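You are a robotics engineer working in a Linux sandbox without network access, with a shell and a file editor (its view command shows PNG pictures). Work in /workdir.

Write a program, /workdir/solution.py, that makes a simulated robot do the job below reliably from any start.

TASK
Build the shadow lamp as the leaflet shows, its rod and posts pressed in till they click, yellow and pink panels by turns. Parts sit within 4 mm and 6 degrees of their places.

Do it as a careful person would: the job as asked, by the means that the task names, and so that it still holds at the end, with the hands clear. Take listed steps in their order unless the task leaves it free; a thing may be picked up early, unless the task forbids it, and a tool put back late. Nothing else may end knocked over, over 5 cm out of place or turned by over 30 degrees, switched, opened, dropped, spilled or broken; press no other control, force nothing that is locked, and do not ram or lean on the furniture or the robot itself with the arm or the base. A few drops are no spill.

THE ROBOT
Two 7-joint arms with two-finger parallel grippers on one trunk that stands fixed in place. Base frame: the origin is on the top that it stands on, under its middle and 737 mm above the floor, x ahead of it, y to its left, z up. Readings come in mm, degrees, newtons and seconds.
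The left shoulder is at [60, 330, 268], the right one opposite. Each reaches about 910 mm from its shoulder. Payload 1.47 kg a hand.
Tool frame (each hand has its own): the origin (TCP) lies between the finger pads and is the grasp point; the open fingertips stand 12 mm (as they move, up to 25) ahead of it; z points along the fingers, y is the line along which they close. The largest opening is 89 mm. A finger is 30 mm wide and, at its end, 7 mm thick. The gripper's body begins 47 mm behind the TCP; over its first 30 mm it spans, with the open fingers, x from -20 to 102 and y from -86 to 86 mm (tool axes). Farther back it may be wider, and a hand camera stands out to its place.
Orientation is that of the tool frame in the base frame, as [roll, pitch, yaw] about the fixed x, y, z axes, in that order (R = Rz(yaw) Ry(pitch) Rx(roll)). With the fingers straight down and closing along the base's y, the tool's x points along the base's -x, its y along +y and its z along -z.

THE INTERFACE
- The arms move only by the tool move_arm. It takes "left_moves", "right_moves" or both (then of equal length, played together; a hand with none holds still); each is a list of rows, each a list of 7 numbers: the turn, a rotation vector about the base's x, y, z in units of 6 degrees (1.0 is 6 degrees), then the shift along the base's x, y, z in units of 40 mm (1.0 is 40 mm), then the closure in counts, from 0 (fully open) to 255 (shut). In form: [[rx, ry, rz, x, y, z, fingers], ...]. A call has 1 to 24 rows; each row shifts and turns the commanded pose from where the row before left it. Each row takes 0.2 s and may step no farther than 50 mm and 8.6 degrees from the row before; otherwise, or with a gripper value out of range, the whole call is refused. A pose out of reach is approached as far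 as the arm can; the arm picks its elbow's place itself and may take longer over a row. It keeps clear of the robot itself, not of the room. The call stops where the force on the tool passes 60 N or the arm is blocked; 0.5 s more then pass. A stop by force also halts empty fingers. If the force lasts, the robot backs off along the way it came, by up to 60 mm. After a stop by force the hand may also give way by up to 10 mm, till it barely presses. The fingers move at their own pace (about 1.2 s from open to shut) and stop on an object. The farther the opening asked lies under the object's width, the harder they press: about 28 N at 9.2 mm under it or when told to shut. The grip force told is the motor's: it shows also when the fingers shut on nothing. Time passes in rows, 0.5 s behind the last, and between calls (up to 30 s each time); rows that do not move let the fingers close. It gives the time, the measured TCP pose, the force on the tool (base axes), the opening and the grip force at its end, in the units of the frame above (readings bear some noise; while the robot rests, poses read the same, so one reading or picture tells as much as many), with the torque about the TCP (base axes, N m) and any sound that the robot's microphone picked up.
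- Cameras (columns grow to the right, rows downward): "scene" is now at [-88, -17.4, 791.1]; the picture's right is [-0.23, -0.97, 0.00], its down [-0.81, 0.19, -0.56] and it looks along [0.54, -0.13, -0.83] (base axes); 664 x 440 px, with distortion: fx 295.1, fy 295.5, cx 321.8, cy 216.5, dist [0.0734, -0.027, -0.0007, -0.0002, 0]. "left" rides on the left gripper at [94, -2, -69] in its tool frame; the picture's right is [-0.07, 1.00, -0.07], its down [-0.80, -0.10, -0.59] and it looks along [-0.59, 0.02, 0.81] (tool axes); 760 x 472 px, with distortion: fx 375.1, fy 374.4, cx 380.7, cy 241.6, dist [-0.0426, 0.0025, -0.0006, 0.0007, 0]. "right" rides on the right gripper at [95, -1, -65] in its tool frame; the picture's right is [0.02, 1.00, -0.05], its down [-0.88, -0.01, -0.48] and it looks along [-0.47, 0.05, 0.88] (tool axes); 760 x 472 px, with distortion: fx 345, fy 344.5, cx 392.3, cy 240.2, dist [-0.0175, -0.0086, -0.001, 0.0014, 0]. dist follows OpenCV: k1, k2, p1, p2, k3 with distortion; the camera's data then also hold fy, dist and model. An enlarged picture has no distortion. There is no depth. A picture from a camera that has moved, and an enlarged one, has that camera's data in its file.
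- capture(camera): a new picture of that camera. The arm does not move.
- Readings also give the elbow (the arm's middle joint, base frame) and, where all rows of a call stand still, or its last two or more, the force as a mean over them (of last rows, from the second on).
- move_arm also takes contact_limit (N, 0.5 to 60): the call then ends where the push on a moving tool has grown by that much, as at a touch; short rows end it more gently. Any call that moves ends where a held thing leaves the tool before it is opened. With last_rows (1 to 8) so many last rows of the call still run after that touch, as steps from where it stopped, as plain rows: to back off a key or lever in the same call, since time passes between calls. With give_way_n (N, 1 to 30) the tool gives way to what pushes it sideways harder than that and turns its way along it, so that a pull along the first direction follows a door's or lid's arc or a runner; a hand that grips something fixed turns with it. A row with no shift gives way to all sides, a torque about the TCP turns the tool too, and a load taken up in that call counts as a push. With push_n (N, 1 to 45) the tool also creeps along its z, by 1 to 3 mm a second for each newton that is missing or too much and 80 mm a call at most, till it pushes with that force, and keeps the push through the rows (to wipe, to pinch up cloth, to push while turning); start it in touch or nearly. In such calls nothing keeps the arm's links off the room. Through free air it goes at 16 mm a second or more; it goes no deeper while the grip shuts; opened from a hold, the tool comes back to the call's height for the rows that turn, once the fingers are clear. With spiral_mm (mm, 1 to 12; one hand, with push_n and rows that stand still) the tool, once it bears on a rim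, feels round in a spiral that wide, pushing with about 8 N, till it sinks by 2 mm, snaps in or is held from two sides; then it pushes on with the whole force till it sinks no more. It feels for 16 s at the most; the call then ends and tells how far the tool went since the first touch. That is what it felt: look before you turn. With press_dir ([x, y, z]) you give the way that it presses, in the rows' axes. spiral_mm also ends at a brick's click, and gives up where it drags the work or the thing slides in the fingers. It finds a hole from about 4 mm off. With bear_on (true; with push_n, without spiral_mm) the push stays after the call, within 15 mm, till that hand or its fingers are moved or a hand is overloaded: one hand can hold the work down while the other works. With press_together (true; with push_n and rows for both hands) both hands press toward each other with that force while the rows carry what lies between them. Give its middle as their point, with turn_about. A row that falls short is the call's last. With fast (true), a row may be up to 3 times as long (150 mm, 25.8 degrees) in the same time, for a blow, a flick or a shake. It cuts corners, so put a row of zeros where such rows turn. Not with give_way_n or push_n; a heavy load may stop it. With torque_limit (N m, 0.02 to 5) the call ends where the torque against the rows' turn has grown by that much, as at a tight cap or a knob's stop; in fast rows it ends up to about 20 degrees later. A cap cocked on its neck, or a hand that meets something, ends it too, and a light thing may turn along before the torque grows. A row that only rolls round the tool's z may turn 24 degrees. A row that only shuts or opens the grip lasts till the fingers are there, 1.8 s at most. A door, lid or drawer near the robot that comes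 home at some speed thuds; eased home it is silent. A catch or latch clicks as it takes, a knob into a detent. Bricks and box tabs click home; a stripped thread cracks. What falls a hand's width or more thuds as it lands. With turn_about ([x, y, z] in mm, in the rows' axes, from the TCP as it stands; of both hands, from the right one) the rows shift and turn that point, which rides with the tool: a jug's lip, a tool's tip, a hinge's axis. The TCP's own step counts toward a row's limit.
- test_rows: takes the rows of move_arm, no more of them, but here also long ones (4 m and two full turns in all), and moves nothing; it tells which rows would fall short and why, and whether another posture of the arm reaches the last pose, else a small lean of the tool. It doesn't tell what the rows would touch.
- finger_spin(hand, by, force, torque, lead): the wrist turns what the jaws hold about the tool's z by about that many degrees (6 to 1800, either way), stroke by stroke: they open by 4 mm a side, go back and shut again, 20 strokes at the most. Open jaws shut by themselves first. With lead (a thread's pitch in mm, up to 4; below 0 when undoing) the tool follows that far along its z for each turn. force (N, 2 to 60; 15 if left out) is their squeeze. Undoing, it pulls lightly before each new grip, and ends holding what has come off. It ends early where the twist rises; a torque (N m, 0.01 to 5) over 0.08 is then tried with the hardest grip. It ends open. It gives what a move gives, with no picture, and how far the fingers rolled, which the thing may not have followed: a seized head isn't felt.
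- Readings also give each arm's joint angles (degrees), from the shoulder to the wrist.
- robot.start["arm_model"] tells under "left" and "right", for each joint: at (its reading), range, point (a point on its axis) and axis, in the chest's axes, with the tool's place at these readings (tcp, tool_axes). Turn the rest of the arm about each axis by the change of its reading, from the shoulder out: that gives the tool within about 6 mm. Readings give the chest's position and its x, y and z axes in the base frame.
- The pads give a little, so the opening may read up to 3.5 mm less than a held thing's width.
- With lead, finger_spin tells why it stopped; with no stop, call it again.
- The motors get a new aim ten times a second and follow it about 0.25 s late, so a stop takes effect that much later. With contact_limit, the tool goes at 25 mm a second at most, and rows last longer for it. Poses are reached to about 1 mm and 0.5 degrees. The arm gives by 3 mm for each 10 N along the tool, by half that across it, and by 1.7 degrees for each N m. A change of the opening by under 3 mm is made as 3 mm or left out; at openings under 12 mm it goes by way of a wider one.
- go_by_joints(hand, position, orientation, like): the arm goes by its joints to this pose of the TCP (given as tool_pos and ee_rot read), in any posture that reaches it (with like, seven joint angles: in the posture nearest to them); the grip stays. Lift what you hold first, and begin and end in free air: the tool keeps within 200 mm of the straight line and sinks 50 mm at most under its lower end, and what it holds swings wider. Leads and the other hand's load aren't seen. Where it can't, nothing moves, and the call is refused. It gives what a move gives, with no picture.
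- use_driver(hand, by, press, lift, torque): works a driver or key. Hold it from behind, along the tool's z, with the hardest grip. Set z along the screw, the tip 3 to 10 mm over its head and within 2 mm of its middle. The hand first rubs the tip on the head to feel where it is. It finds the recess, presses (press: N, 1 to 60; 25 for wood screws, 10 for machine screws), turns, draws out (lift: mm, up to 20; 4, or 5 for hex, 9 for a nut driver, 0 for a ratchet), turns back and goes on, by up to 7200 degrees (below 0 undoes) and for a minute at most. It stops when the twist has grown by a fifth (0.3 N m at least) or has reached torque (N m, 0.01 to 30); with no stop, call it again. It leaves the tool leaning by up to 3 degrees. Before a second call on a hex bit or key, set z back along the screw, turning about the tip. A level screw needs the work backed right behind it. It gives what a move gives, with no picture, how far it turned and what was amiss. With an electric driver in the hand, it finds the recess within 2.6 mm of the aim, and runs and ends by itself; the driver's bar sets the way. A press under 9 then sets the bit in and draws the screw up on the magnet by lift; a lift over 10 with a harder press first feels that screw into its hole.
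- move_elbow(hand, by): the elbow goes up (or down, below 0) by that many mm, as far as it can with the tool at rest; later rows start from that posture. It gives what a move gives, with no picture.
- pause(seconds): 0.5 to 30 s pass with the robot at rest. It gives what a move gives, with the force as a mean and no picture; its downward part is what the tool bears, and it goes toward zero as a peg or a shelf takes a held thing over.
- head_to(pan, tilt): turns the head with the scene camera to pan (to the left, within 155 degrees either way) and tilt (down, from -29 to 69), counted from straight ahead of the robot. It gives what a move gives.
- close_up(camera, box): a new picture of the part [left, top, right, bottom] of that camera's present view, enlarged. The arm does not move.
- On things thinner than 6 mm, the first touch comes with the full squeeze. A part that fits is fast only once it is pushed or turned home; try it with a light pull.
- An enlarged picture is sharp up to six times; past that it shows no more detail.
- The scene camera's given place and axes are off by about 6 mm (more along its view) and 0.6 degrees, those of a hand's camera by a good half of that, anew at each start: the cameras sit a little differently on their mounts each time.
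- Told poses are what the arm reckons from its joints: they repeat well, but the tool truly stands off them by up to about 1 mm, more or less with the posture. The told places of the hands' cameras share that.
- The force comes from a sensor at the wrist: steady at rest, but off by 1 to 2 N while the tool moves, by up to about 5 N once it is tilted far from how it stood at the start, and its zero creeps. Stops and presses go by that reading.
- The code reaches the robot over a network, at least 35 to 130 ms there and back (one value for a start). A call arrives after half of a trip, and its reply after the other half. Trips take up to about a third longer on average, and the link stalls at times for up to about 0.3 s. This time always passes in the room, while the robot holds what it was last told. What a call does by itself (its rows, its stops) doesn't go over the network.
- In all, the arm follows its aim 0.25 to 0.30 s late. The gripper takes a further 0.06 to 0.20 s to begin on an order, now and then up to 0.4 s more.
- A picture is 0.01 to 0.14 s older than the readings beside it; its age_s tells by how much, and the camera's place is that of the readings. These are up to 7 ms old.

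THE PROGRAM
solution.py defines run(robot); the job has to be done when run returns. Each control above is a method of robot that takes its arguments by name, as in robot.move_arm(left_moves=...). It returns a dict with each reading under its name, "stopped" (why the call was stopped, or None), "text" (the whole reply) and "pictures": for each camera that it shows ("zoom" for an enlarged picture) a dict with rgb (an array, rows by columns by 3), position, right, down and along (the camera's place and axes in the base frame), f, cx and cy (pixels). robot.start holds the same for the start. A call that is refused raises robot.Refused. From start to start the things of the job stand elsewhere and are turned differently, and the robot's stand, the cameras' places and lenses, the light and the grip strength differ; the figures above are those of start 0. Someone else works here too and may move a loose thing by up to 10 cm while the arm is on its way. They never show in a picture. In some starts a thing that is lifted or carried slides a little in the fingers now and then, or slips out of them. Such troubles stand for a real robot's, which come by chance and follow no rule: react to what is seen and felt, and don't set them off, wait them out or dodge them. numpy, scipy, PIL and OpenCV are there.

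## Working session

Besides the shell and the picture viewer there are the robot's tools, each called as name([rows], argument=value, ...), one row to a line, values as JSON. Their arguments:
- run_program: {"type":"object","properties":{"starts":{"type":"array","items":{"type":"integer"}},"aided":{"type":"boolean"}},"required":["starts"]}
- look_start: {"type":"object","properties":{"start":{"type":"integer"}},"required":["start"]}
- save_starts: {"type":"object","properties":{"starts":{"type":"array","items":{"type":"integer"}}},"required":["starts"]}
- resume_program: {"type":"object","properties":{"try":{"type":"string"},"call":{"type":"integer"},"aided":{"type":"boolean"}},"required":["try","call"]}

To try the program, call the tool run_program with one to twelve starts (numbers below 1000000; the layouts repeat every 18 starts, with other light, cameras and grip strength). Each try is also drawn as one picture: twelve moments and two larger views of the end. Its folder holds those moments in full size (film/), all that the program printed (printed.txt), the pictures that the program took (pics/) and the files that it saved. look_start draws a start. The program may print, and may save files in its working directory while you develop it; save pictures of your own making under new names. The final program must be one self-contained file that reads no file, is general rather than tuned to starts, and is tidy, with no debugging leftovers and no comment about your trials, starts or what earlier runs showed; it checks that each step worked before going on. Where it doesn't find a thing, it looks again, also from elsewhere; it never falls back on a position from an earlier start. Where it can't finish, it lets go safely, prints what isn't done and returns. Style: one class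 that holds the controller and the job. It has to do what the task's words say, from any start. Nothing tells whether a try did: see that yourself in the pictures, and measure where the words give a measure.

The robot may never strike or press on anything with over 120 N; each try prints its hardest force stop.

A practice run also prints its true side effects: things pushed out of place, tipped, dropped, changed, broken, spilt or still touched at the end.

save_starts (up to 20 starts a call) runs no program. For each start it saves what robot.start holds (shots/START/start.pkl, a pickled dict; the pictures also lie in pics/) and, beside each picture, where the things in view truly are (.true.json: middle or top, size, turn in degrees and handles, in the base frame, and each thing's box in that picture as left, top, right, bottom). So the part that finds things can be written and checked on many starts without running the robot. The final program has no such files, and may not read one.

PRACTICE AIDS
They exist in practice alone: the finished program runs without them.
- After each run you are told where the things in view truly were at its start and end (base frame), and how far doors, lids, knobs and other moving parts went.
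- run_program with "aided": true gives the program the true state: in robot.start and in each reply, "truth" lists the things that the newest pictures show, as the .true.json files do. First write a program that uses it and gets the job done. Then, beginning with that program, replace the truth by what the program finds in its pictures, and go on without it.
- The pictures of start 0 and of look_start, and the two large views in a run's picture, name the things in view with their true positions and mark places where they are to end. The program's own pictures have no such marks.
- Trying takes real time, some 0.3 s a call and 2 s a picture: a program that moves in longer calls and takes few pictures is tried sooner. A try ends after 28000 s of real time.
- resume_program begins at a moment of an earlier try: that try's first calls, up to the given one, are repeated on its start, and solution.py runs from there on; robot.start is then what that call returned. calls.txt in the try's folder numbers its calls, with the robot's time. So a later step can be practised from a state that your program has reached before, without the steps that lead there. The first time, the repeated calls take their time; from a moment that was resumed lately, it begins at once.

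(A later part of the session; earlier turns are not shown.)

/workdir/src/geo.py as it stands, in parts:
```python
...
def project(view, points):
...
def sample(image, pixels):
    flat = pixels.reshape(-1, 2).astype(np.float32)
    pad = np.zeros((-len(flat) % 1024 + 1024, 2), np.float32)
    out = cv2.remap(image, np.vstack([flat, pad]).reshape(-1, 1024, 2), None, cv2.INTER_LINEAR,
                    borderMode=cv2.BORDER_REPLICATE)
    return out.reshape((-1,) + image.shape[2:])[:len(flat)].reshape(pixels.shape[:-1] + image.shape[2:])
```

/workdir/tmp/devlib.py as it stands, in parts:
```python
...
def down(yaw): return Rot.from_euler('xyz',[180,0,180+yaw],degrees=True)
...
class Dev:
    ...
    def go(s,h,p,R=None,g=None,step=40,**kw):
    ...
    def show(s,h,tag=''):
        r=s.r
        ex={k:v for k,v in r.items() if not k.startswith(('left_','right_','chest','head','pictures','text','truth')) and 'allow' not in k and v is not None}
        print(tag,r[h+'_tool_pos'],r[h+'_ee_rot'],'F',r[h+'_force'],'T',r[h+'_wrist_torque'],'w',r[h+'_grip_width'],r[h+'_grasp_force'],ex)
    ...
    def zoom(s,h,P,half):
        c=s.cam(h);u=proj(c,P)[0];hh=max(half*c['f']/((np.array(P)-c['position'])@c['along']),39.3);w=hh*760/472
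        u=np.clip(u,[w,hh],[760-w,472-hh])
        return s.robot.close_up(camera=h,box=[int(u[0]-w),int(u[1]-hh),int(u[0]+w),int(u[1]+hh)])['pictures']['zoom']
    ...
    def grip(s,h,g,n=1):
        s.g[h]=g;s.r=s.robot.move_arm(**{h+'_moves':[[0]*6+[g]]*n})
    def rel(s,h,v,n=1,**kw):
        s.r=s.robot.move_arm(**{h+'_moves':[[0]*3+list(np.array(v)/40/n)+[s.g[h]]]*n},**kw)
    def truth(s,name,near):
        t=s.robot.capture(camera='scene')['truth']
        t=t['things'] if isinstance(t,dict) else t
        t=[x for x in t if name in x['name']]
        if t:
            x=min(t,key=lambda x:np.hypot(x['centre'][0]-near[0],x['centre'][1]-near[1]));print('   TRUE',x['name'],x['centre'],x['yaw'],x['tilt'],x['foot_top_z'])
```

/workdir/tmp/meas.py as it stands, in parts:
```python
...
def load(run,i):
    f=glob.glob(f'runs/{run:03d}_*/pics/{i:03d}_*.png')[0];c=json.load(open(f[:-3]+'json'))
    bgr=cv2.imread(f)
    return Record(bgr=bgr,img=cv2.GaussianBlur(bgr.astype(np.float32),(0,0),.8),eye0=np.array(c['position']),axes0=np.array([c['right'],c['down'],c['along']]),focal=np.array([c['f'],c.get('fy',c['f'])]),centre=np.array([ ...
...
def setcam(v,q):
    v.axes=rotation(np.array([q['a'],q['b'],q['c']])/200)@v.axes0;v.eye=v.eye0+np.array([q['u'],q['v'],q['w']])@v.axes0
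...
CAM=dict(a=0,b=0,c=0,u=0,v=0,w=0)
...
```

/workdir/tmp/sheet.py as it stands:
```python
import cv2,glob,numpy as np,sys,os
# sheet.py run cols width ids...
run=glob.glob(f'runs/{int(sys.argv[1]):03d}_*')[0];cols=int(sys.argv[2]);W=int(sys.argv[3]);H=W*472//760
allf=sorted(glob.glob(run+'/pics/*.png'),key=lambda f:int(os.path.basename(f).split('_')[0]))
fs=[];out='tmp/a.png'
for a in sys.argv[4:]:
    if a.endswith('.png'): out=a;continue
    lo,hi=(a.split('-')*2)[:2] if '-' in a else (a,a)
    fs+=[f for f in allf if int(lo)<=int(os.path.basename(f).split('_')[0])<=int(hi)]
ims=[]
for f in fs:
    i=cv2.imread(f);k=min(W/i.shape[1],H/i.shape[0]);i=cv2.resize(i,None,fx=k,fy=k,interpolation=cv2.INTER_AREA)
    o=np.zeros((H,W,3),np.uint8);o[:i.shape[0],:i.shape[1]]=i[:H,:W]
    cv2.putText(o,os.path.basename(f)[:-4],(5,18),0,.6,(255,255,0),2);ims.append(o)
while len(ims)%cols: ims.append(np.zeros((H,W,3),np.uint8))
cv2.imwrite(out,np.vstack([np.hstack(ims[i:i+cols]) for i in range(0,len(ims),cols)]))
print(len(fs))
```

run_program(starts=[0], aided=true)

```text
start 0: the program ran to its end; ended at 55 s after 54 calls; force stops 0; side effects: none; picture: runs/006_start0/film.png
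truly, at the start (base frame, mm): white light ring middle [448.0, -225.0, 14.0], turned 96.0 degrees; shadow drum middle [547.0, -206.0, 46.0], turned 70.0 degrees; yellow lamp panel middle [672.0, -26.0, 71.0], turned -172.0 degrees; pink lamp panel middle [673.0, 36.0, 71.0], turned 180.0 degrees; yellow lamp panel middle [786.0, -111.0, 71.0], turned -165.0 degrees; pink lamp panel middle [763.0, 39.0, 71.0], turned -175.0 degrees; yellow lamp panel middle [688.0, -115.0, 71.0], turned 1.0 degrees; pink lamp panel middle [776.0, -32.0, 71.0], turned 7.0 degrees; lamp roof middle [238.0, -66.0, 31.0], turned 112.0 degrees; brass pivot rod middle [373.0, -126.0, 63.0], turned 97.0 degrees; bamboo post middle [193.0, -246.0, 81.0], turned 77.0 degrees; bamboo post middle [270.0, -229.0, 81.0], turned 36.0 degrees; bamboo post middle [317.0, -240.0, 81.0], turned 126.0 degrees; bamboo post middle [183.0, -186.0, 81.0], turned 152.0 degrees; bamboo post middle [284.0, -177.0, 81.0], turned 93.0 degrees; bamboo post middle [314.0, -179.0, 81.0], turned -37.0 degrees
truly, at the end (base frame, mm): white light ring middle [448.0, -225.0, 14.0], turned 96.0 degrees; shadow drum middle [547.0, -206.0, 46.0], turned 70.0 degrees; yellow lamp panel middle [672.0, -26.0, 71.0], turned -172.0 degrees; pink lamp panel middle [673.0, 36.0, 71.0], turned 180.0 degrees; yellow lamp panel middle [786.0, -111.0, 71.0], turned -165.0 degrees; pink lamp panel middle [763.0, 39.0, 71.0], turned -175.0 degrees; yellow lamp panel middle [688.0, -115.0, 71.0], turned 1.0 degrees; pink lamp panel middle [776.0, -32.0, 71.0], turned 7.0 degrees; lamp roof middle [238.0, -66.0, 31.0], turned 112.0 degrees; brass pivot rod middle [493.0, -56.0, 74.0], turned 95.0 degrees; bamboo post middle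 [193.0, -246.0, 81.0], turned 77.0 degrees; bamboo post middle [270.0, -229.0, 81.0], turned 36.0 degrees; bamboo post middle [318.0, -240.0, 81.0], turned 126.0 degrees; bamboo post middle [183.0, -186.0, 81.0], turned 152.0 degrees; bamboo post middle [284.0, -177.0, 81.0], turned 93.0 degrees; bamboo post middle [314.0, -179.0, 81.0], turned -37.0 degrees
.0] w 5.7 26.4 {'time_s': 35.4}
dn [492.1, -55.5, 142.1] [179.9, 0.0, 20.1] F [0.1, -0.1, 0.1] T [0.01, 0.01, 0.0] w 5.7 27.1 {'time_s': 36.5}
dn [492.2, -55.3, 139.8] [179.9, 0.0, 20.1] F [0.3, 0.0, -0.2] T [0.0, 0.05, 0.0] w 5.7 26.7 {'time_s': 37.3}
dn [492.4, -55.3, 138.6] [179.9, 0.0, 20.1] F [0.2, -0.2, -0.1] T [0.03, 0.04, 0.0] w 5.7 26.5 {'time_s': 38.1}
dn [492.3, -55.3, 137.5] [179.9, 0.0, 20.1] F [0.2, -0.2, -0.3] T [0.02, 0.03, 0.0] w 5.7 26.7 {'time_s': 38.9}
dn [492.3, -55.3, 135.1] [179.9, 0.0, 20.1] F [0.2, -0.1, -0.1] T [0.02, 0.03, 0.0] w 5.7 26.6 {'time_s': 39.7}
dn [492.2, -55.3, 133.8] [179.9, 0.0, 20.1] F [0.2, 0.0, 0.0] T [0.01, 0.02, -0.01] w 5.7 27.0 {'time_s': 40.6}
dn [491.8, -55.5, 132.6] [179.9, 0.0, 20.1] F [0.3, 0.0, -0.1] T [0.0, 0.04, 0.0] w 5.7 26.8 {'time_s': 41.4}
dn [492.1, -55.6, 131.4] [179.9, 0.0, 20.1] F [0.3, 0.0, -0.1] T [0.0, 0.04, 0.0] w 5.7 27.1 {'time_s': 42.2}
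dn [492.6, -55.2, 130.4] [179.9, 0.0, 20.1] F [0.0, -0.1, 2.5] T [-0.04, 0.06, 0.01] w 5.7 26.2 {'time_s': 43.0}
dn [492.7, -55.5, 130.3] [180.0, -0.1, 20.2] F [-0.1, 0.4, 3.8] T [-0.04, 0.09, 0.01] w 5.7 26.6 {'time_s': 43.8}
dn [492.7, -55.4, 129.5] [180.0, -0.1, 20.2] F [-2.4, -1.4, 6.8] T [-0.03, 0.04, 0.0] w 5.7 27.0 {'time_s': 44.7, 'heard': 'snap'}
dn [492.8, -55.3, 129.5] [179.9, -0.1, 20.2] F [-3.0, -2.2, 8.4] T [-0.03, 0.1, 0.0] w 5.7 26.9 {'time_s': 45.5}
dn [492.7, -55.3, 129.5] [180.0, -0.2, 20.2] F [-1.8, -1.5, 11.0] T [-0.05, 0.17, 0.01] w 5.7 26.7 {'time_s': 46.3}
dn [492.9, -55.2, 129.0] [179.9, -0.2, 20.1] F [-2.6, -1.8, 12.0] T [-0.09, 0.15, 0.0] w 5.7 26.8 {'time_s': 47.1}
dn [493.1, -55.3, 128.8] [-180.0, -0.3, 20.2] F [-2.8, -1.9, 13.7] T [-0.09, 0.14, 0.01] w 5.7 26.9 {'time_s': 48.0}
dn [493.5, -55.1, 127.8] [180.0, -0.4, 20.2] F [-3.1, -2.2, 14.2] T [-0.06, 0.09, 0.01] w 5.7 26.7 {'time_s': 48.8}
dn [493.9, -55.0, 126.3] [180.0, -0.4, 20.1] F [-3.1, -1.9, 14.3] T [-0.09, 0.08, 0.01] w 5.7 26.9 {'time_s': 49.6}
dn [494.0, -54.7, 124.6] [180.0, -0.4, 20.1] F [-3.2, -2.3, 14.6] T [-0.07, 0.1, 0.01] w 5.7 26.9 {'time_s': 50.4}
dn [494.5, -54.8, 123.8] [179.9, -0.5, 20.1] F [-2.1, -2.6, 15.0] T [-0.08, 0.12, 0.02] w 5.7 27.2 {'time_s': 51.3}
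dn [494.7, -54.6, 122.7] [-180.0, -0.6, 20.1] F [-2.2, -1.4, 15.2] T [-0.12, 0.11, 0.02] w 5.7 27.2 {'time_s': 52.1}
open [494.2, -54.9, 122.5] [180.0, -0.4, 20.1] F [0.1, 0.3, 0.0] T [-0.05, 0.01, 0.0] w 26.0 0.1 {'time_s': 53.9}
   TRUE brass pivot rod [493.0, -56.0, 74.0] 95.0 0 [15.0, 134.0]
```

```bash
cd /workdir && head -24 runs/005_start0/printed.txt; python3 tmp/sheet.py 5 2 640 1-60
```

```text
head: cannot open 'runs/005_start0/printed.txt' for reading: No such file or directory
Traceback (most recent call last):
  File "/workdir/tmp/sheet.py", line 3, in <module>
    run=glob.glob(f'runs/{int(sys.argv[1]):03d}_*')[0];cols=int(sys.argv[2]);W=int(sys.argv[3]);H=W*472//760
        ~~~~~~~~~~~~~~~~~~~~~~~~~~~~~~~~~~~~~~~~~~~^^^
IndexError: list index out of range
```

```bash
cd /workdir && head -22 runs/006_start0/printed.txt | cut -c1-150; python3 tmp/sheet.py 6 3 500 1-60
```

```text
gbj [400.2, -200.4, 349.9] [179.9, 0.0, 20.0] F [0.0, 0.1, -0.4] T [-0.02, -0.01, 0.0] w 88.8 0.1 {'time_s': 6.4}
[22.4, -22.0, -1.2, 118.7, -0.6, 83.3, 1.4]
50 72.0 0.2 7.7
100 54.0 0.1 8.9
150 36.8 0.1 10.1
200 18.9 0.1 11.3
220 12.0 0.1 12.4
240 6.1 0.1 13.6
255 0.0 21.9 14.6
200 18.9 0.0 16.2
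100 54.0 0.0 17.7
a [372.0, -126.9, 200.0] [179.9, -0.3, 20.1] F [0.2, 0.0, 0.2] T [-0.01, 0.03, -0.01] w 26.0 0.0 {'time_s': 23.0}
still [372.6, -127.4, 199.4] [179.9, -0.1, 20.0] F [0.3, 0.0, 0.0] T [0.01, 0.04, 0.0] w 26.0 0.1 {'time_s': 23.8}
still [372.6, -127.4, 199.4] [179.9, -0.1, 20.0] F [0.1, 0.1, 0.3] T [-0.01, 0.01, -0.01] w 26.0 0.1 {'time_s': 24.6}
+.3x [372.6, -127.4, 199.4] [179.9, -0.1, 20.0] F [0.3, -0.1, 0.1] T [0.02, 0.04, -0.01] w 26.0 0.0 {'time_s': 25.4}
+.3x [372.6, -127.4, 199.4] [179.9, -0.1, 20.0] F [0.4, 0.0, 0.1] T [0.0, 0.04, 0.0] w 26.0 0.0 {'time_s': 26.3}
-.6x [372.6, -127.4, 199.4] [179.9, -0.1, 20.0] F [0.3, 0.0, 0.1] T [0.0, 0.03, -0.01] w 26.0 0.0 {'time_s': 27.1}
b [373.1, -126.4, 118.7] [179.9, -0.1, 20.1] F [0.2, -0.2, 0.2] T [0.02, 0.04, -0.01] w 26.0 0.0 {'time_s': 28.3}
b [372.9, -126.4, 118.3] [179.9, -0.1, 20.1] F [0.2, 0.1, 0.2] T [-0.01, 0.04, 0.0] w 26.0 0.1 {'time_s': 29.2}
grip [372.6, -127.1, 117.9] [-179.8, 0.2, 20.1] F [0.3, 0.1, 0.4] T [0.01, 0.02, 0.0] w 5.7 26.7 {'time_s': 30.8}
up [372.2, -126.9, 178.3] [-179.8, 0.2, 20.0] F [0.2, 0.2, -0.1] T [-0.03, 0.02, 0.0] w 5.7 27.0 {'time_s': 32.1}
hover [492.6, -55.4, 143.1] [179.9, 0.0, 20.1] F [0.0, 0.0, -0.1] T [-0.01, 0.0, 0.0] w 5.7 26.4 {'time_s': 35.4}
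5
```

View /workdir/tmp/a.png

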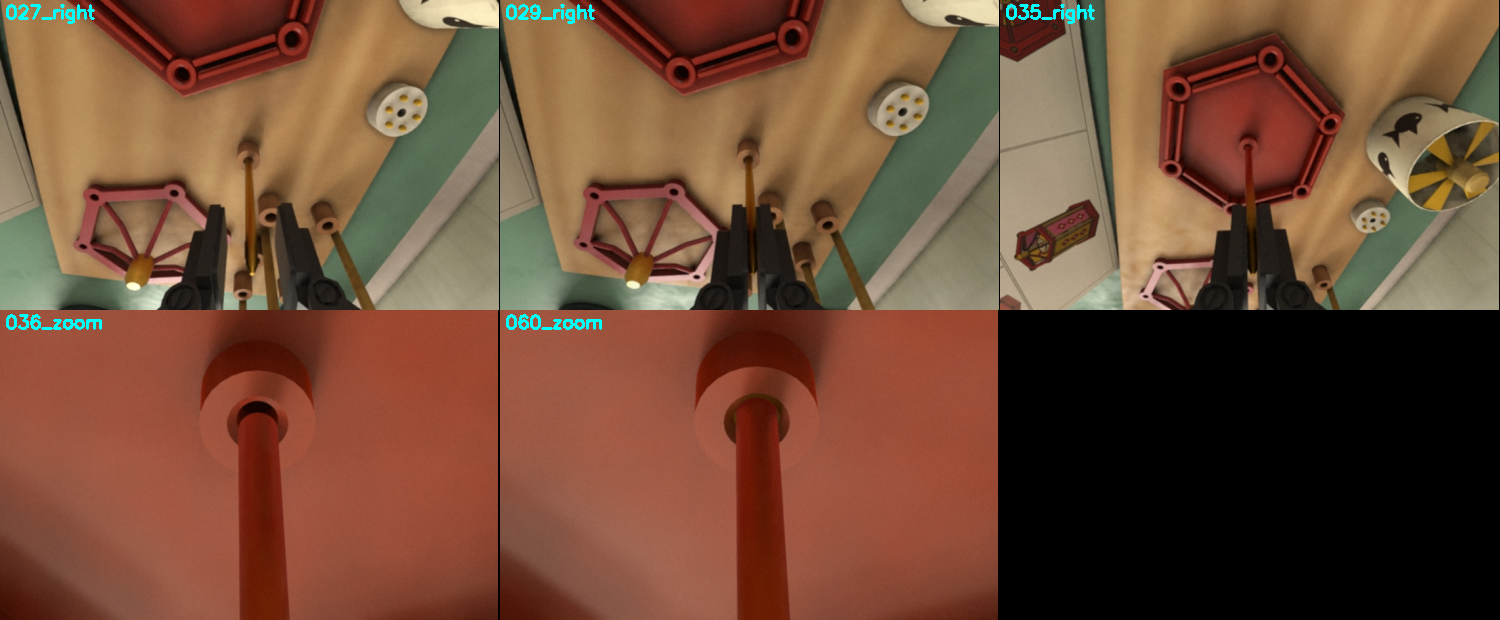

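```bash
cd /workdir && cat tmp/devlib.py > solution.py; cat >> solution.py <<'E'
def run(robot):
    d=Dev(robot);h='right'
    B=np.array([492.8,-55.6,0]);Z=np.array([0,0,1.])
    def go2(p,R,**k): d.go(h,p,R,**k);d.go(h,p,R)
    R=down(120);P=np.array([448.4,-225,0])
    d.go(h,P+Z*230,R,g=90);go2(P+Z*60,R);d.rel(h,[0,0,-40],4,contact_limit=3);d.show(h,'board w57')
    go2(P+Z*31,R);d.grip(h,165);d.show(h,'ring');robot.capture(camera=h)
    d.go(h,P+Z*200,R);go2(B+Z*170,R);d.show(h,'hover');robot.capture(camera=h)
    d.rel(h,[0,0,-120],8,contact_limit=3);d.show(h,'touch')
    d.rel(h,[0,0,2]);d.show(h,'+2');d.grip(h,110);d.show(h,'open');d.go(h,B+Z*230,R);d.truth('ring',B)
    R=down(130);P=np.array([547.1,-206.4,0])
    d.go(h,P+Z*230,R,g=150);go2(P+Z*98,R);d.grip(h,235);d.show(h,'drum');robot.capture(camera=h)
    d.go(h,P+Z*250,R);go2(B+Z*250,R);go2(B+Z*200,R);d.show(h,'hover');robot.capture(camera=h)
    d.rel(h,[0,0,-70],8,contact_limit=2);d.show(h,'touch');d.truth('drum',B)
    d.grip(h,150);d.show(h,'open');d.go(h,B+Z*260,R);d.truth('drum',B)
    R=down(200);P=np.array([314.6,-179.5,0]);a=np.radians(6.68+180);S=B+73.74*np.array([np.cos(a),np.sin(a),0])
    d.go(h,P+Z*260,R,g=180);go2(P+Z*200,R);R=down(110);go2(P+Z*200,R);go2(P+Z*150,R);d.grip(h,255);d.show(h,'post');robot.capture(camera=h)
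    d.go(h,P+Z*200,R);d.go(h,S+Z*200,R);go2(S+Z*176,R);d.show(h,'hover');d.zoom(h,S+Z*26,10)
    d.rel(h,[0,0,-20],10,contact_limit=3);d.show(h,'touch')
    for i in range(8):
        d.rel(h,[0,0,-1.5]);d.show(h,'dn')
    d.grip(h,180);d.rel(h,[0,0,100],3);d.truth('post',S)
    R=down(180);P=np.array([688,-115,0]);a=np.radians(6.68-90);S=B+63.86*np.array([np.cos(a),np.sin(a),0])
    d.go(h,P+Z*260,R,g=190);go2(P+Z*180,R);go2(P+Z*138,R);robot.capture(camera=h);d.grip(h,255);d.show(h,'panel');robot.capture(camera=h)
    d.go(h,P+Z*320,R);R=down(186.68);d.go(h,S+Z*320,R);go2(S+Z*167,R);d.show(h,'hover');d.zoom(h,S+Z*26+[20,0,0],20)
    d.rel(h,[0,0,-30],10,contact_limit=3);d.show(h,'touch')
    for i in range(3):
        d.rel(h,[0,0,-1.5]);d.show(h,'dn')
    d.grip(h,210);d.rel(h,[0,0,100],3);d.truth('panel',S)
E
```

```text
(no output)
```

resume_program(try="006_start0", call=54, aided=true)

```text
start 0: the program ran to its end; ended at 146 s after 81 calls; force stops 0; side effects: none; picture: runs/007_start0/film.png
truly, at the start (base frame, mm): white light ring middle [448.0, -225.0, 14.0], turned 96.0 degrees; shadow drum middle [547.0, -206.0, 46.0], turned 70.0 degrees; yellow lamp panel middle [672.0, -26.0, 71.0], turned -172.0 degrees; pink lamp panel middle [673.0, 36.0, 71.0], turned 180.0 degrees; yellow lamp panel middle [786.0, -111.0, 71.0], turned -165.0 degrees; pink lamp panel middle [763.0, 39.0, 71.0], turned -175.0 degrees; yellow lamp panel middle [688.0, -115.0, 71.0], turned 1.0 degrees; pink lamp panel middle [776.0, -32.0, 71.0], turned 7.0 degrees; lamp roof middle [238.0, -66.0, 31.0], turned 112.0 degrees; brass pivot rod middle [373.0, -126.0, 63.0], turned 97.0 degrees; bamboo post middle [193.0, -246.0, 81.0], turned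 77.0 degrees; bamboo post middle [270.0, -229.0, 81.0], turned 36.0 degrees; bamboo post middle [317.0, -240.0, 81.0], turned 126.0 degrees; bamboo post middle [183.0, -186.0, 81.0], turned 152.0 degrees; bamboo post middle [284.0, -177.0, 81.0], turned 93.0 degrees; bamboo post middle [314.0, -179.0, 81.0], turned -37.0 degrees
truly, at the end (base frame, mm): white light ring middle [493.0, -56.0, 37.0], turned 98.0 degrees; shadow drum middle [493.0, -57.0, 106.0], turned 68.0 degrees; yellow lamp panel middle [672.0, -26.0, 71.0], turned -172.0 degrees; pink lamp panel middle [674.0, 36.0, 71.0], turned 180.0 degrees; yellow lamp panel middle [787.0, -111.0, 71.0], turned -165.0 degrees; pink lamp panel middle [764.0, 39.0, 71.0], turned -175.0 degrees; yellow lamp panel middle [500.0, -121.0, 82.0], turned 7.0 degrees; pink lamp panel middle [776.0, -32.0, 71.0], turned 7.0 degrees; lamp roof middle [238.0, -66.0, 31.0], turned 112.0 degrees; brass pivot rod middle [493.0, -57.0, 74.0], turned 95.0 degrees; bamboo post middle [194.0, -246.0, 81.0], turned 77.0 degrees; bamboo post middle [271.0, -228.0, 81.0], turned 36.0 degrees; bamboo post middle [318.0, -240.0, 81.0], turned 126.0 degrees; bamboo post middle [183.0, -186.0, 81.0], turned 152.0 degrees; bamboo post middle [232.0, -214.0, 9.0], turned -77.0 degrees; bamboo post middle [420.0, -65.0, 94.0], turned -26.0 degrees
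, -0.02, -0.01] w 9.2 27.6 {'stopped': "stopped in row 9 (right hand): the force on the tool changed by as much as was asked; the commanded pose now lies on the row's line, as far along as the tool got", 'time_s': 115.0, 'stopped in row 9 (right hand)': "the force on the tool changed by as much as was asked; the commanded pose now lies on the row's line, as far along as the tool got"}
dn [420.5, -63.9, 162.2] [179.9, -0.1, -70.0] F [-0.2, -0.3, 2.8] T [-0.02, 0.05, -0.01] w 9.2 27.6 {'time_s': 115.9}
dn [420.2, -63.4, 162.2] [179.9, -0.3, -70.0] F [-0.5, -0.9, 6.0] T [-0.08, 0.03, 0.0] w 9.2 27.6 {'time_s': 116.7}
dn [420.7, -63.6, 162.1] [179.9, -0.1, -69.9] F [-0.9, -0.4, 7.9] T [-0.03, 0.14, -0.01] w 9.2 28.0 {'time_s': 117.5}
dn [420.9, -63.5, 162.1] [180.0, -0.2, -70.0] F [-0.8, -0.9, 11.4] T [-0.08, 0.2, -0.01] w 9.7 27.6 {'time_s': 118.4}
dn [421.5, -63.0, 161.8] [180.0, -0.1, -69.9] F [-1.3, -0.9, 12.8] T [-0.09, 0.24, -0.01] w 9.7 27.9 {'time_s': 119.4}
dn [421.3, -63.3, 160.5] [179.9, -0.1, -69.9] F [-1.5, -0.6, 12.8] T [-0.1, 0.25, -0.01] w 9.2 27.9 {'time_s': 120.2}
dn [421.3, -62.6, 159.2] [179.9, -0.1, -69.9] F [-2.0, -0.7, 14.0] T [-0.06, 0.3, -0.02] w 9.2 28.1 {'time_s': 121.0}
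dn [421.4, -62.9, 157.6] [179.8, -0.1, -69.9] F [-2.3, -0.6, 14.7] T [-0.08, 0.26, -0.02] w 9.2 27.7 {'time_s': 121.8}
   TRUE bamboo post [420.0, -65.0, 94.0] -26.0 0 [17.0, 172.0]
panel [687.9, -114.1, 137.9] [179.8, -0.2, -0.2] F [-0.1, -0.2, 0.5] T [0.03, -0.01, -0.01] w 3.6 25.4 {'time_s': 133.2}
hover [500.1, -118.7, 166.6] [179.8, 0.2, 7.1] F [0.1, -0.2, 0.1] T [0.02, 0.02, 0.0] w 3.6 25.3 {'time_s': 139.4}
touch [500.7, -118.4, 162.5] [179.8, 0.2, 7.1] F [0.0, -0.1, 0.7] T [0.02, 0.02, 0.0] w 3.6 25.5 {'stopped': "stopped in row 4 (right hand): the force on the tool changed by as much as was asked; the commanded pose now lies on the row's line, as far along as the tool got", 'time_s': 140.8, 'stopped in row 4 (right hand)': "the force on the tool changed by as much as was asked; the commanded pose now lies on the row's line, as far along as the tool got"}
dn [500.9, -118.3, 162.5] [179.8, 0.2, 7.1] F [-0.3, -0.3, 2.6] T [0.01, 0.02, 0.0] w 3.6 25.6 {'time_s': 141.6}
dn [500.6, -118.4, 162.3] [179.9, -0.1, 7.1] F [-0.9, 0.3, 5.2] T [0.01, 0.04, 0.0] w 3.6 25.3 {'time_s': 142.4}
dn [500.6, -117.9, 162.3] [179.7, -0.2, 7.0] F [-1.4, -0.5, 7.3] T [-0.08, 0.05, -0.01] w 3.6 25.8 {'time_s': 143.3}
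   TRUE yellow lamp panel [500.0, -121.0, 82.0] 7.0 0 [15.0, 150.0]
```

```bash
cd /workdir && head -24 runs/007_start0/printed.txt | cut -c1-130; python3 tmp/sheet.py 7 3 500 1-200
```

```text
board w57 [448.7, -225.2, 25.6] [-179.7, -0.1, -59.8] F [-0.4, -0.1, 1.3] T [-0.01, 0.05, 0.01] w 58.0 0.8 {'stopped': "stopped in
ring [448.5, -225.2, 31.2] [179.6, -0.1, -60.3] F [0.1, -0.1, 0.4] T [0.0, 0.02, -0.01] w 39.7 20.6 {'time_s': 66.3}
hover [492.4, -55.1, 169.5] [180.0, 0.0, -59.9] F [0.2, 0.2, -0.2] T [-0.03, 0.03, 0.0] w 39.7 21.1 {'time_s': 72.0}
touch [492.8, -55.1, 87.1] [-179.9, 0.0, -60.0] F [-0.6, 0.0, 0.7] T [-0.03, -0.04, 0.0] w 39.7 21.5 {'stopped': "stopped in row 7
+2 [492.6, -55.1, 88.8] [180.0, 0.0, -60.0] F [0.2, -0.1, -0.2] T [0.01, 0.03, 0.0] w 39.7 20.7 {'time_s': 77.2}
open [492.7, -55.1, 88.8] [180.0, 0.0, -60.0] F [0.2, 0.1, 0.1] T [-0.03, 0.03, 0.0] w 50.4 0.0 {'time_s': 78.5}
   TRUE white light ring [493.0, -55.0, 37.0] 98.0 0 [27.0, 47.0]
drum [546.5, -205.6, 98.4] [179.7, -0.1, -49.7] F [0.3, 0.2, 0.2] T [-0.02, 0.04, -0.01] w 16.8 23.4 {'time_s': 85.7}
hover [493.1, -55.3, 199.8] [179.8, 0.4, -50.0] F [0.1, 0.1, 0.3] T [-0.04, 0.01, 0.0] w 16.8 23.4 {'time_s': 91.5}
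touch [493.0, -55.5, 167.1] [179.7, 0.4, -50.0] F [0.0, 0.0, -0.1] T [-0.01, 0.02, 0.0] w 16.8 23.6 {'stopped': "stopped in row 5 
   TRUE shadow drum [494.0, -56.0, 115.0] 69.0 1 [72.0, 158.0]
open [492.9, -55.0, 167.3] [179.8, 0.4, -50.0] F [0.3, 0.0, 0.0] T [0.0, 0.05, 0.0] w 36.3 0.1 {'time_s': 95.2}
   TRUE shadow drum [493.0, -57.0, 106.0] 68.0 0 [64.0, 148.0]
post [314.0, -179.4, 149.8] [179.9, -0.1, -70.2] F [0.2, 0.0, 0.1] T [0.0, 0.03, -0.01] w 9.2 28.1 {'time_s': 108.1}
hover [419.3, -63.9, 175.7] [179.9, -0.3, -69.8] F [-0.2, 0.3, 0.2] T [-0.04, -0.01, -0.01] w 9.2 27.4 {'time_s': 112.5}
touch [420.3, -64.0, 162.2] [179.9, -0.1, -70.0] F [-0.2, -0.1, 0.6] T [0.0, -0.02, -0.01] w 9.2 27.6 {'stopped': "stopped in row 
dn [420.5, -63.9, 162.2] [179.9, -0.1, -70.0] F [-0.2, -0.3, 2.8] T [-0.02, 0.05, -0.01] w 9.2 27.6 {'time_s': 115.9}
dn [420.2, -63.4, 162.2] [179.9, -0.3, -70.0] F [-0.5, -0.9, 6.0] T [-0.08, 0.03, 0.0] w 9.2 27.6 {'time_s': 116.7}
dn [420.7, -63.6, 162.1] [179.9, -0.1, -69.9] F [-0.9, -0.4, 7.9] T [-0.03, 0.14, -0.01] w 9.2 28.0 {'time_s': 117.5}
dn [420.9, -63.5, 162.1] [180.0, -0.2, -70.0] F [-0.8, -0.9, 11.4] T [-0.08, 0.2, -0.01] w 9.7 27.6 {'time_s': 118.4}
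dn [421.5, -63.0, 161.8] [180.0, -0.1, -69.9] F [-1.3, -0.9, 12.8] T [-0.09, 0.24, -0.01] w 9.7 27.9 {'time_s': 119.4}
dn [421.3, -63.3, 160.5] [179.9, -0.1, -69.9] F [-1.5, -0.6, 12.8] T [-0.1, 0.25, -0.01] w 9.2 27.9 {'time_s': 120.2}
dn [421.3, -62.6, 159.2] [179.9, -0.1, -69.9] F [-2.0, -0.7, 14.0] T [-0.06, 0.3, -0.02] w 9.2 28.1 {'time_s': 121.0}
dn [421.4, -62.9, 157.6] [179.8, -0.1, -69.9] F [-2.3, -0.6, 14.7] T [-0.08, 0.26, -0.02] w 9.2 27.7 {'time_s': 121.8}
17
```

View /workdir/tmp/a.png

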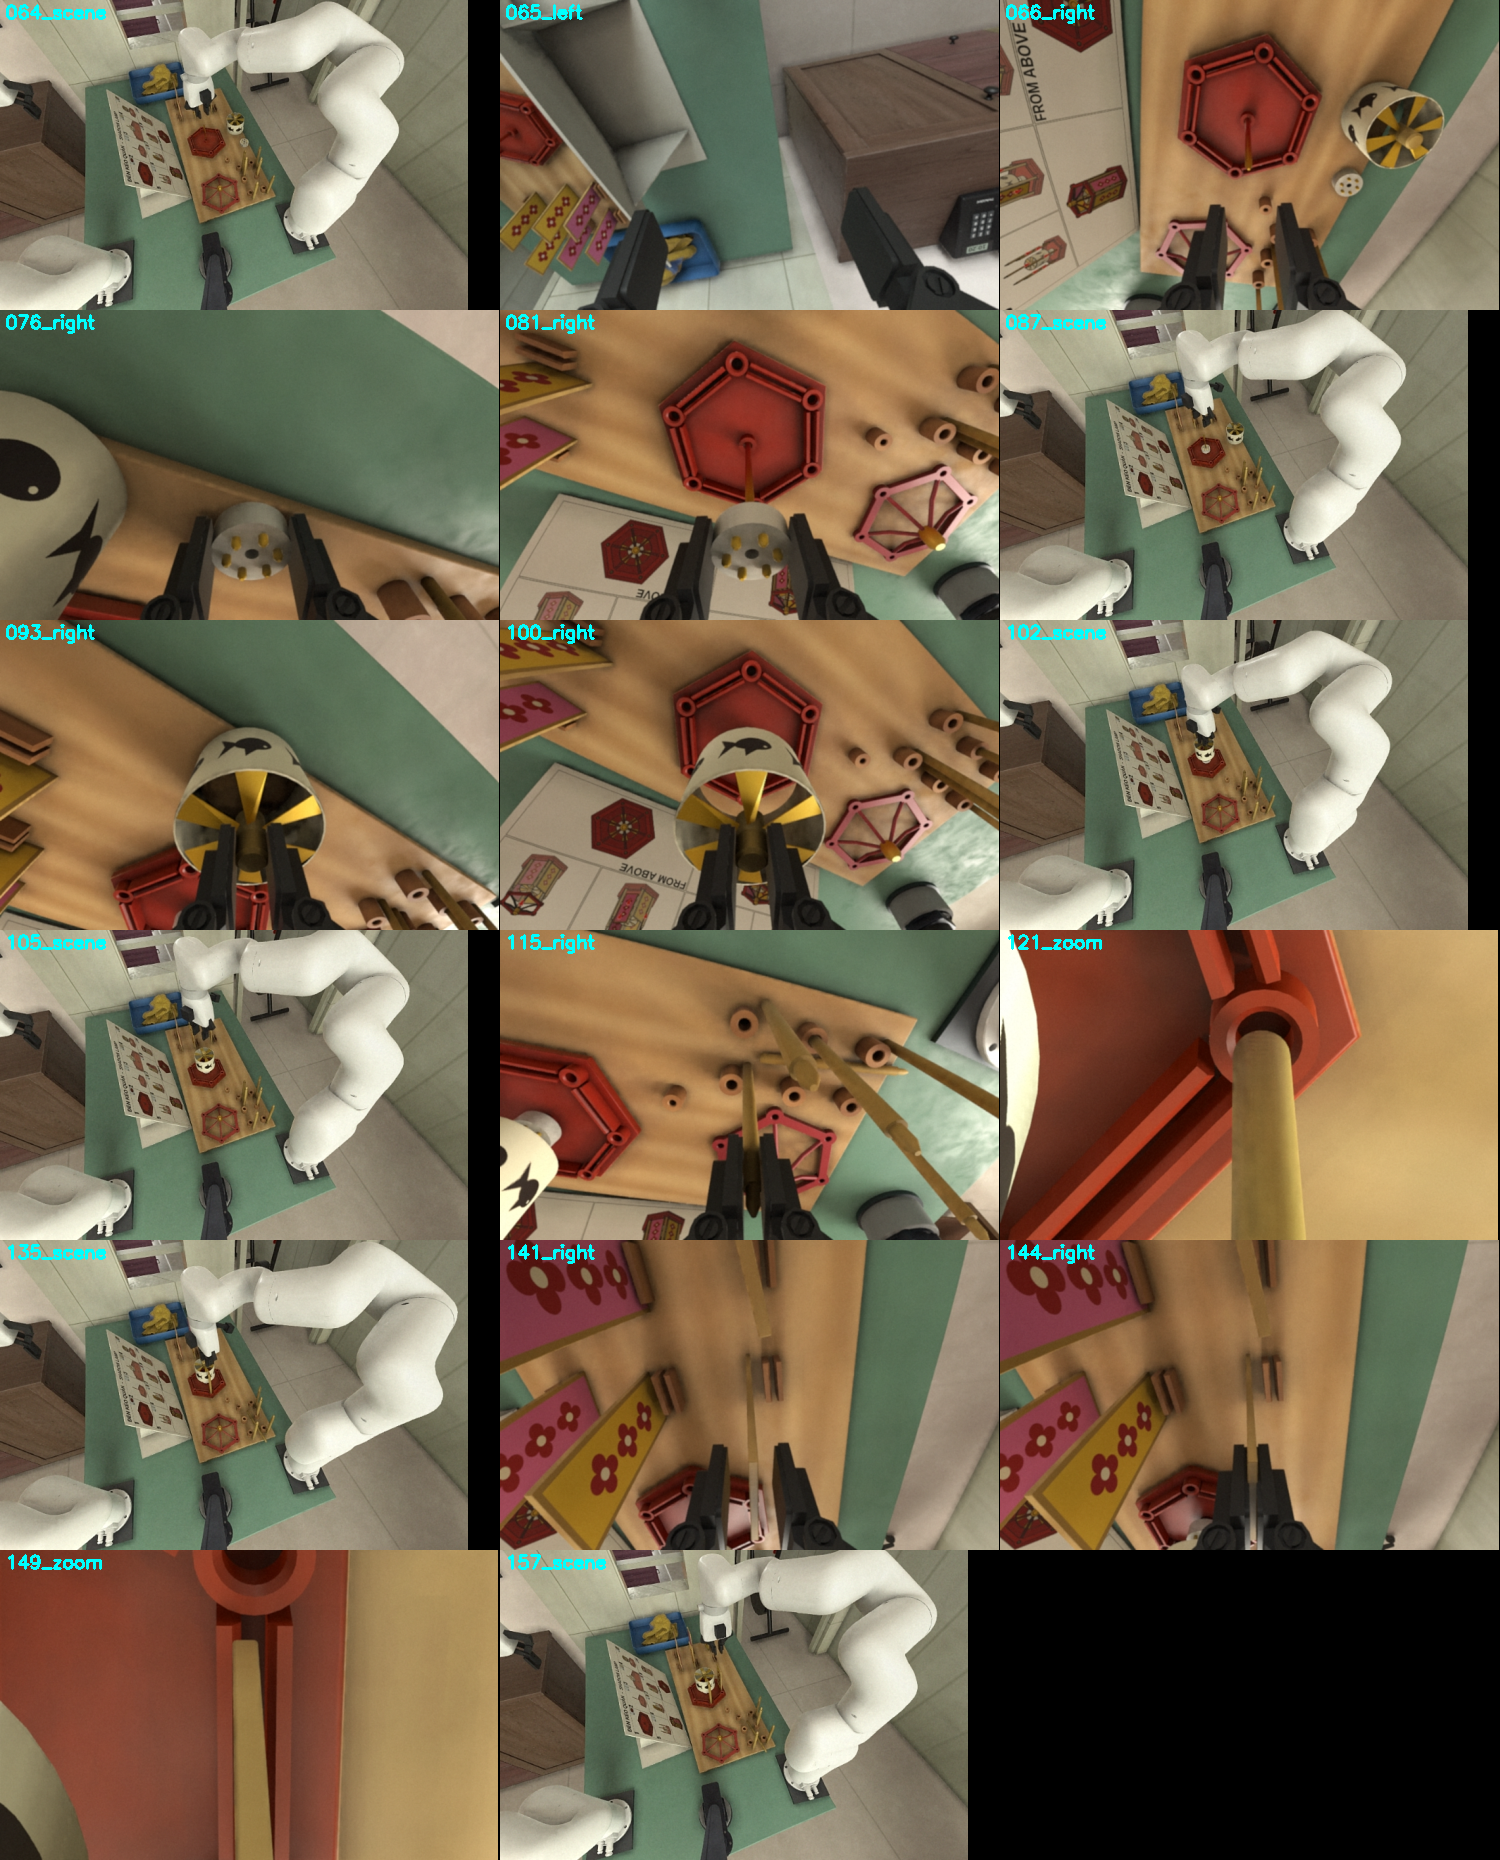

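```bash
cd /workdir && cat tmp/devlib.py > solution.py; sed -i "s/and 'allow' not in k/and 'allow' not in k and not k.startswith('stopped ')/; s/ex={k:v for/ex={k:str(v)[:60] for/" solution.py tmp/devlib.py; cat >> solution.py <<'E'
def run(robot):
    d=Dev(robot);h='right'
    B=np.array([492.8,-55.6,0]);Z=np.array([0,0,1.])
    def go2(p,R,**k): d.go(h,p,R,**k);d.go(h,p,R)
    R=down(186);a=np.radians(6.68+180);S=B+73.74*np.array([np.cos(a),np.sin(a),0])
    d.go(h,S+Z*260,R,g=190);go2(S+Z*190,R);d.grip(h,255);d.show(h,'pin');robot.capture(camera=h)
    for i in range(18):
        d.rel(h,[0,0,-1.5]);d.show(h,'dn')
        if d.r['right_force'][2]>40: break
    d.rel(h,[0,0,10]);d.show(h,'relax')
    d.grip(h,180);d.rel(h,[0,0,100],3);d.truth('post',S)
    go2([450,-60,380],down(180),g=170)
    h='left'
    Rl=Rot.from_matrix(np.array([[0,-.5,.866],[1,0,0],[0,.866,.5]]).T)
    zt=np.array([0,-.94,.34]);xt=np.array([0,.34,.94]);Rl=Rot.from_matrix(np.array([xt,np.cross(zt,xt),zt]).T)
    zt=np.array([0,-.94,-.34]);xt=np.array([0,.34,-.94]);Rl=Rot.from_matrix(np.array([xt,np.cross(zt,xt),zt]).T)
    d.r=robot.go_by_joints(hand=h,position=[480,300,520],orientation=list(Rl.as_euler('xyz',degrees=True)));d.show(h)
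    robot.pause(seconds=1)
    d.zoom(h,[470,-60,480],135);d.zoom(h,[470,-60,430],85)
    h='right';go2([450,-60,380],down(270))
    d.zoom('left',[450,-60,480],135);d.zoom('left',[450,-60,410],65);d.grip(h,80);d.zoom('left',[450,-60,410],65);d.grip(h,240);d.zoom('left',[450,-60,410],65)
E
tail -1 runs/007_start0/calls.txt
```

```text
135 146.3 s capture
```

resume_program(try="007_start0", call=135, aided=true)

```text
start 0: the program ran to its end; ended at 185 s after 39 calls; force stops 0; side effects: none; picture: runs/008_start0/film.png
truly, at the start (base frame, mm): white light ring middle [448.0, -225.0, 14.0], turned 96.0 degrees; shadow drum middle [547.0, -206.0, 46.0], turned 70.0 degrees; yellow lamp panel middle [672.0, -26.0, 71.0], turned -172.0 degrees; pink lamp panel middle [673.0, 36.0, 71.0], turned 180.0 degrees; yellow lamp panel middle [786.0, -111.0, 71.0], turned -165.0 degrees; pink lamp panel middle [763.0, 39.0, 71.0], turned -175.0 degrees; yellow lamp panel middle [688.0, -115.0, 71.0], turned 1.0 degrees; pink lamp panel middle [776.0, -32.0, 71.0], turned 7.0 degrees; lamp roof middle [238.0, -66.0, 31.0], turned 112.0 degrees; brass pivot rod middle [373.0, -126.0, 63.0], turned 97.0 degrees; bamboo post middle [193.0, -246.0, 81.0], turned 77.0 degrees; bamboo post middle [270.0, -229.0, 81.0], turned 36.0 degrees; bamboo post middle [317.0, -240.0, 81.0], turned 126.0 degrees; bamboo post middle [183.0, -186.0, 81.0], turned 152.0 degrees; bamboo post middle [284.0, -177.0, 81.0], turned 93.0 degrees; bamboo post middle [314.0, -179.0, 81.0], turned -37.0 degrees
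truly, at the end (base frame, mm): white light ring middle [493.0, -56.0, 37.0], turned 98.0 degrees; shadow drum middle [494.0, -57.0, 106.0], turned 68.0 degrees; yellow lamp panel middle [672.0, -26.0, 71.0], turned -172.0 degrees; pink lamp panel middle [674.0, 36.0, 71.0], turned 180.0 degrees; yellow lamp panel middle [787.0, -111.0, 71.0], turned -165.0 degrees; pink lamp panel middle [764.0, 39.0, 71.0], turned -175.0 degrees; yellow lamp panel middle [500.0, -120.0, 82.0], turned 6.0 degrees; pink lamp panel middle [776.0, -31.0, 71.0], turned 7.0 degrees; lamp roof middle [238.0, -66.0, 31.0], turned 112.0 degrees; bamboo post middle [194.0, -246.0, 81.0], turned 77.0 degrees; bamboo post middle [271.0, -228.0, 81.0], turned 36.0 degrees; bamboo post middle [318.0, -240.0, 81.0], turned 126.0 degrees; bamboo post middle [183.0, -186.0, 81.0], turned 152.0 degrees; bamboo post middle [232.0, -214.0, 9.0], turned -77.0 degrees; bamboo post middle [420.0, -65.0, 93.0], turned -30.0 degrees; shadow lamp base middle [493.0, -57.0, 16.0], turned 6.0 degrees
pin [422.0, -63.0, 195.7] [180.0, -0.6, 6.0] F [0.1, 0.0, 7.3] T [0.0, 0.02, 0.0] w 0.0 22.4 {'time_s': '151.2'}
dn [422.4, -62.7, 195.6] [-179.9, -0.8, 6.0] F [0.2, 0.3, 10.2] T [-0.04, 0.02, 0.0] w 0.0 22.2 {'time_s': '152.2'}
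dn [422.8, -62.2, 195.3] [-179.9, -0.8, 6.0] F [0.0, 0.4, 11.7] T [-0.03, -0.02, 0.0] w 0.0 21.8 {'time_s': '153.0'}
dn [423.8, -61.2, 195.3] [-179.8, -0.9, 6.0] F [0.4, 0.5, 13.2] T [-0.04, 0.03, -0.01] w 0.0 21.4 {'time_s': '153.8'}
dn [424.5, -60.8, 194.8] [-179.7, -1.1, 6.0] F [0.4, 0.8, 15.9] T [-0.04, -0.01, -0.01] w 0.0 21.7 {'time_s': '154.7'}
dn [424.0, -61.8, 194.0] [-179.8, -1.0, 6.1] F [-1.6, -1.1, 17.6] T [-0.04, 0.05, -0.01] w 0.0 22.0 {'time_s': '155.5', 'heard': 'snap'}
dn [424.0, -61.7, 193.9] [-179.8, -1.1, 6.0] F [-2.4, -1.8, 20.4] T [-0.05, 0.06, -0.01] w 0.0 21.7 {'time_s': '156.3'}
dn [424.1, -61.6, 193.9] [-179.8, -1.1, 6.0] F [-3.0, -2.2, 22.5] T [-0.08, 0.09, -0.01] w 0.0 21.5 {'time_s': '157.2'}
dn [424.3, -61.4, 193.9] [-179.8, -1.1, 6.0] F [-4.8, -3.6, 26.4] T [-0.09, 0.15, -0.01] w 0.0 21.9 {'time_s': '158.0'}
dn [424.5, -61.3, 193.8] [-179.8, -1.1, 6.0] F [-5.7, -4.2, 28.4] T [-0.12, 0.18, -0.01] w 0.0 21.5 {'time_s': '158.8'}
dn [424.4, -61.4, 194.0] [-179.8, -1.2, 6.1] F [-7.0, -4.1, 31.8] T [-0.13, 0.18, -0.02] w 0.0 22.3 {'time_s': '159.6'}
dn [424.6, -61.2, 194.0] [-179.8, -1.2, 6.1] F [-8.5, -5.9, 34.2] T [-0.14, 0.2, -0.02] w 0.0 22.3 {'time_s': '160.4'}
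dn [424.7, -61.2, 194.0] [-179.8, -1.2, 6.1] F [-8.8, -5.2, 35.7] T [-0.14, 0.2, -0.02] w 0.0 21.8 {'time_s': '161.3'}
dn [424.9, -61.1, 194.0] [-179.8, -1.3, 6.1] F [-10.0, -6.2, 39.6] T [-0.15, 0.26, -0.02] w 0.0 21.7 {'time_s': '162.1'}
dn [424.8, -61.0, 193.9] [-179.8, -1.4, 6.1] F [-9.4, -6.6, 40.9] T [-0.19, 0.25, -0.01] w 0.0 21.8 {'time_s': '162.9'}
relax [424.1, -61.4, 194.0] [-179.8, -1.2, 6.0] F [-2.7, -2.4, 24.1] T [-0.04, 0.08, 0.0] w 0.0 22.2 {'time_s': '163.7'}
   TRUE bamboo post [420.0, -65.0, 93.0] -30.0 0 [15.0, 170.0]
 [480.4, 300.6, 520.2] [-179.9, 70.2, 90.0] F [0.6, 0.0, 0.7] T [0.1, 0.04, -0.09] w 88.8 0.0 {'time_s': '175.2'}
```

```bash
cd /workdir && ls runs/008_start0/pics | grep zoom.png | tr '\n' ' '; cat > tmp/handview.py <<'E'
from meas import *
import os
ids=sorted(int(os.path.basename(f)[:3]) for f in glob.glob('runs/008_start0/pics/*zoom.png'))
ims=[]
def ortho(i,xs,zs,k):
    v=load(8,i);setcam(v,CAM)
    X,Z=np.meshgrid(np.arange(xs[0],xs[1],1/k),np.arange(zs[1],zs[0],-1/k))
    P=np.stack([450+X,X*0-60,380+Z],-1);im=sample(v.bgr,project(v,P.reshape(-1,3)).reshape(X.shape+(2,))).copy()
    im=(255*(im/255.)**.7).astype(np.uint8)
    for x in range(xs[0],xs[1],20): c=int((x-xs[0])*k);im[::3,c]=(0,0,255);cv2.putText(im,str(x),(c,12),0,.35,(255,0,0),1)
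    for z in range(zs[1],zs[0],-20): r=int((zs[1]-z)*k);im[r,::3]=(0,0,255);cv2.putText(im,str(z),(0,r),0,.35,(255,0,0),1)
    return im
a=np.hstack([ortho(ids[0],(-120,160),(-40,260),2.5),ortho(ids[2],(-140,140),(-40,260),2.5)])
b=np.hstack([ortho(ids[4],(-80,95),(-40,100),4),ortho(ids[5],(-80,95),(-40,100),4)])
cv2.imwrite('tmp/a.png',np.vstack([a,b]))
E
python3 tmp/handview.py
```

```text
195_zoom.png 196_zoom.png 199_zoom.png 200_zoom.png 202_zoom.png 204_zoom.png 
```

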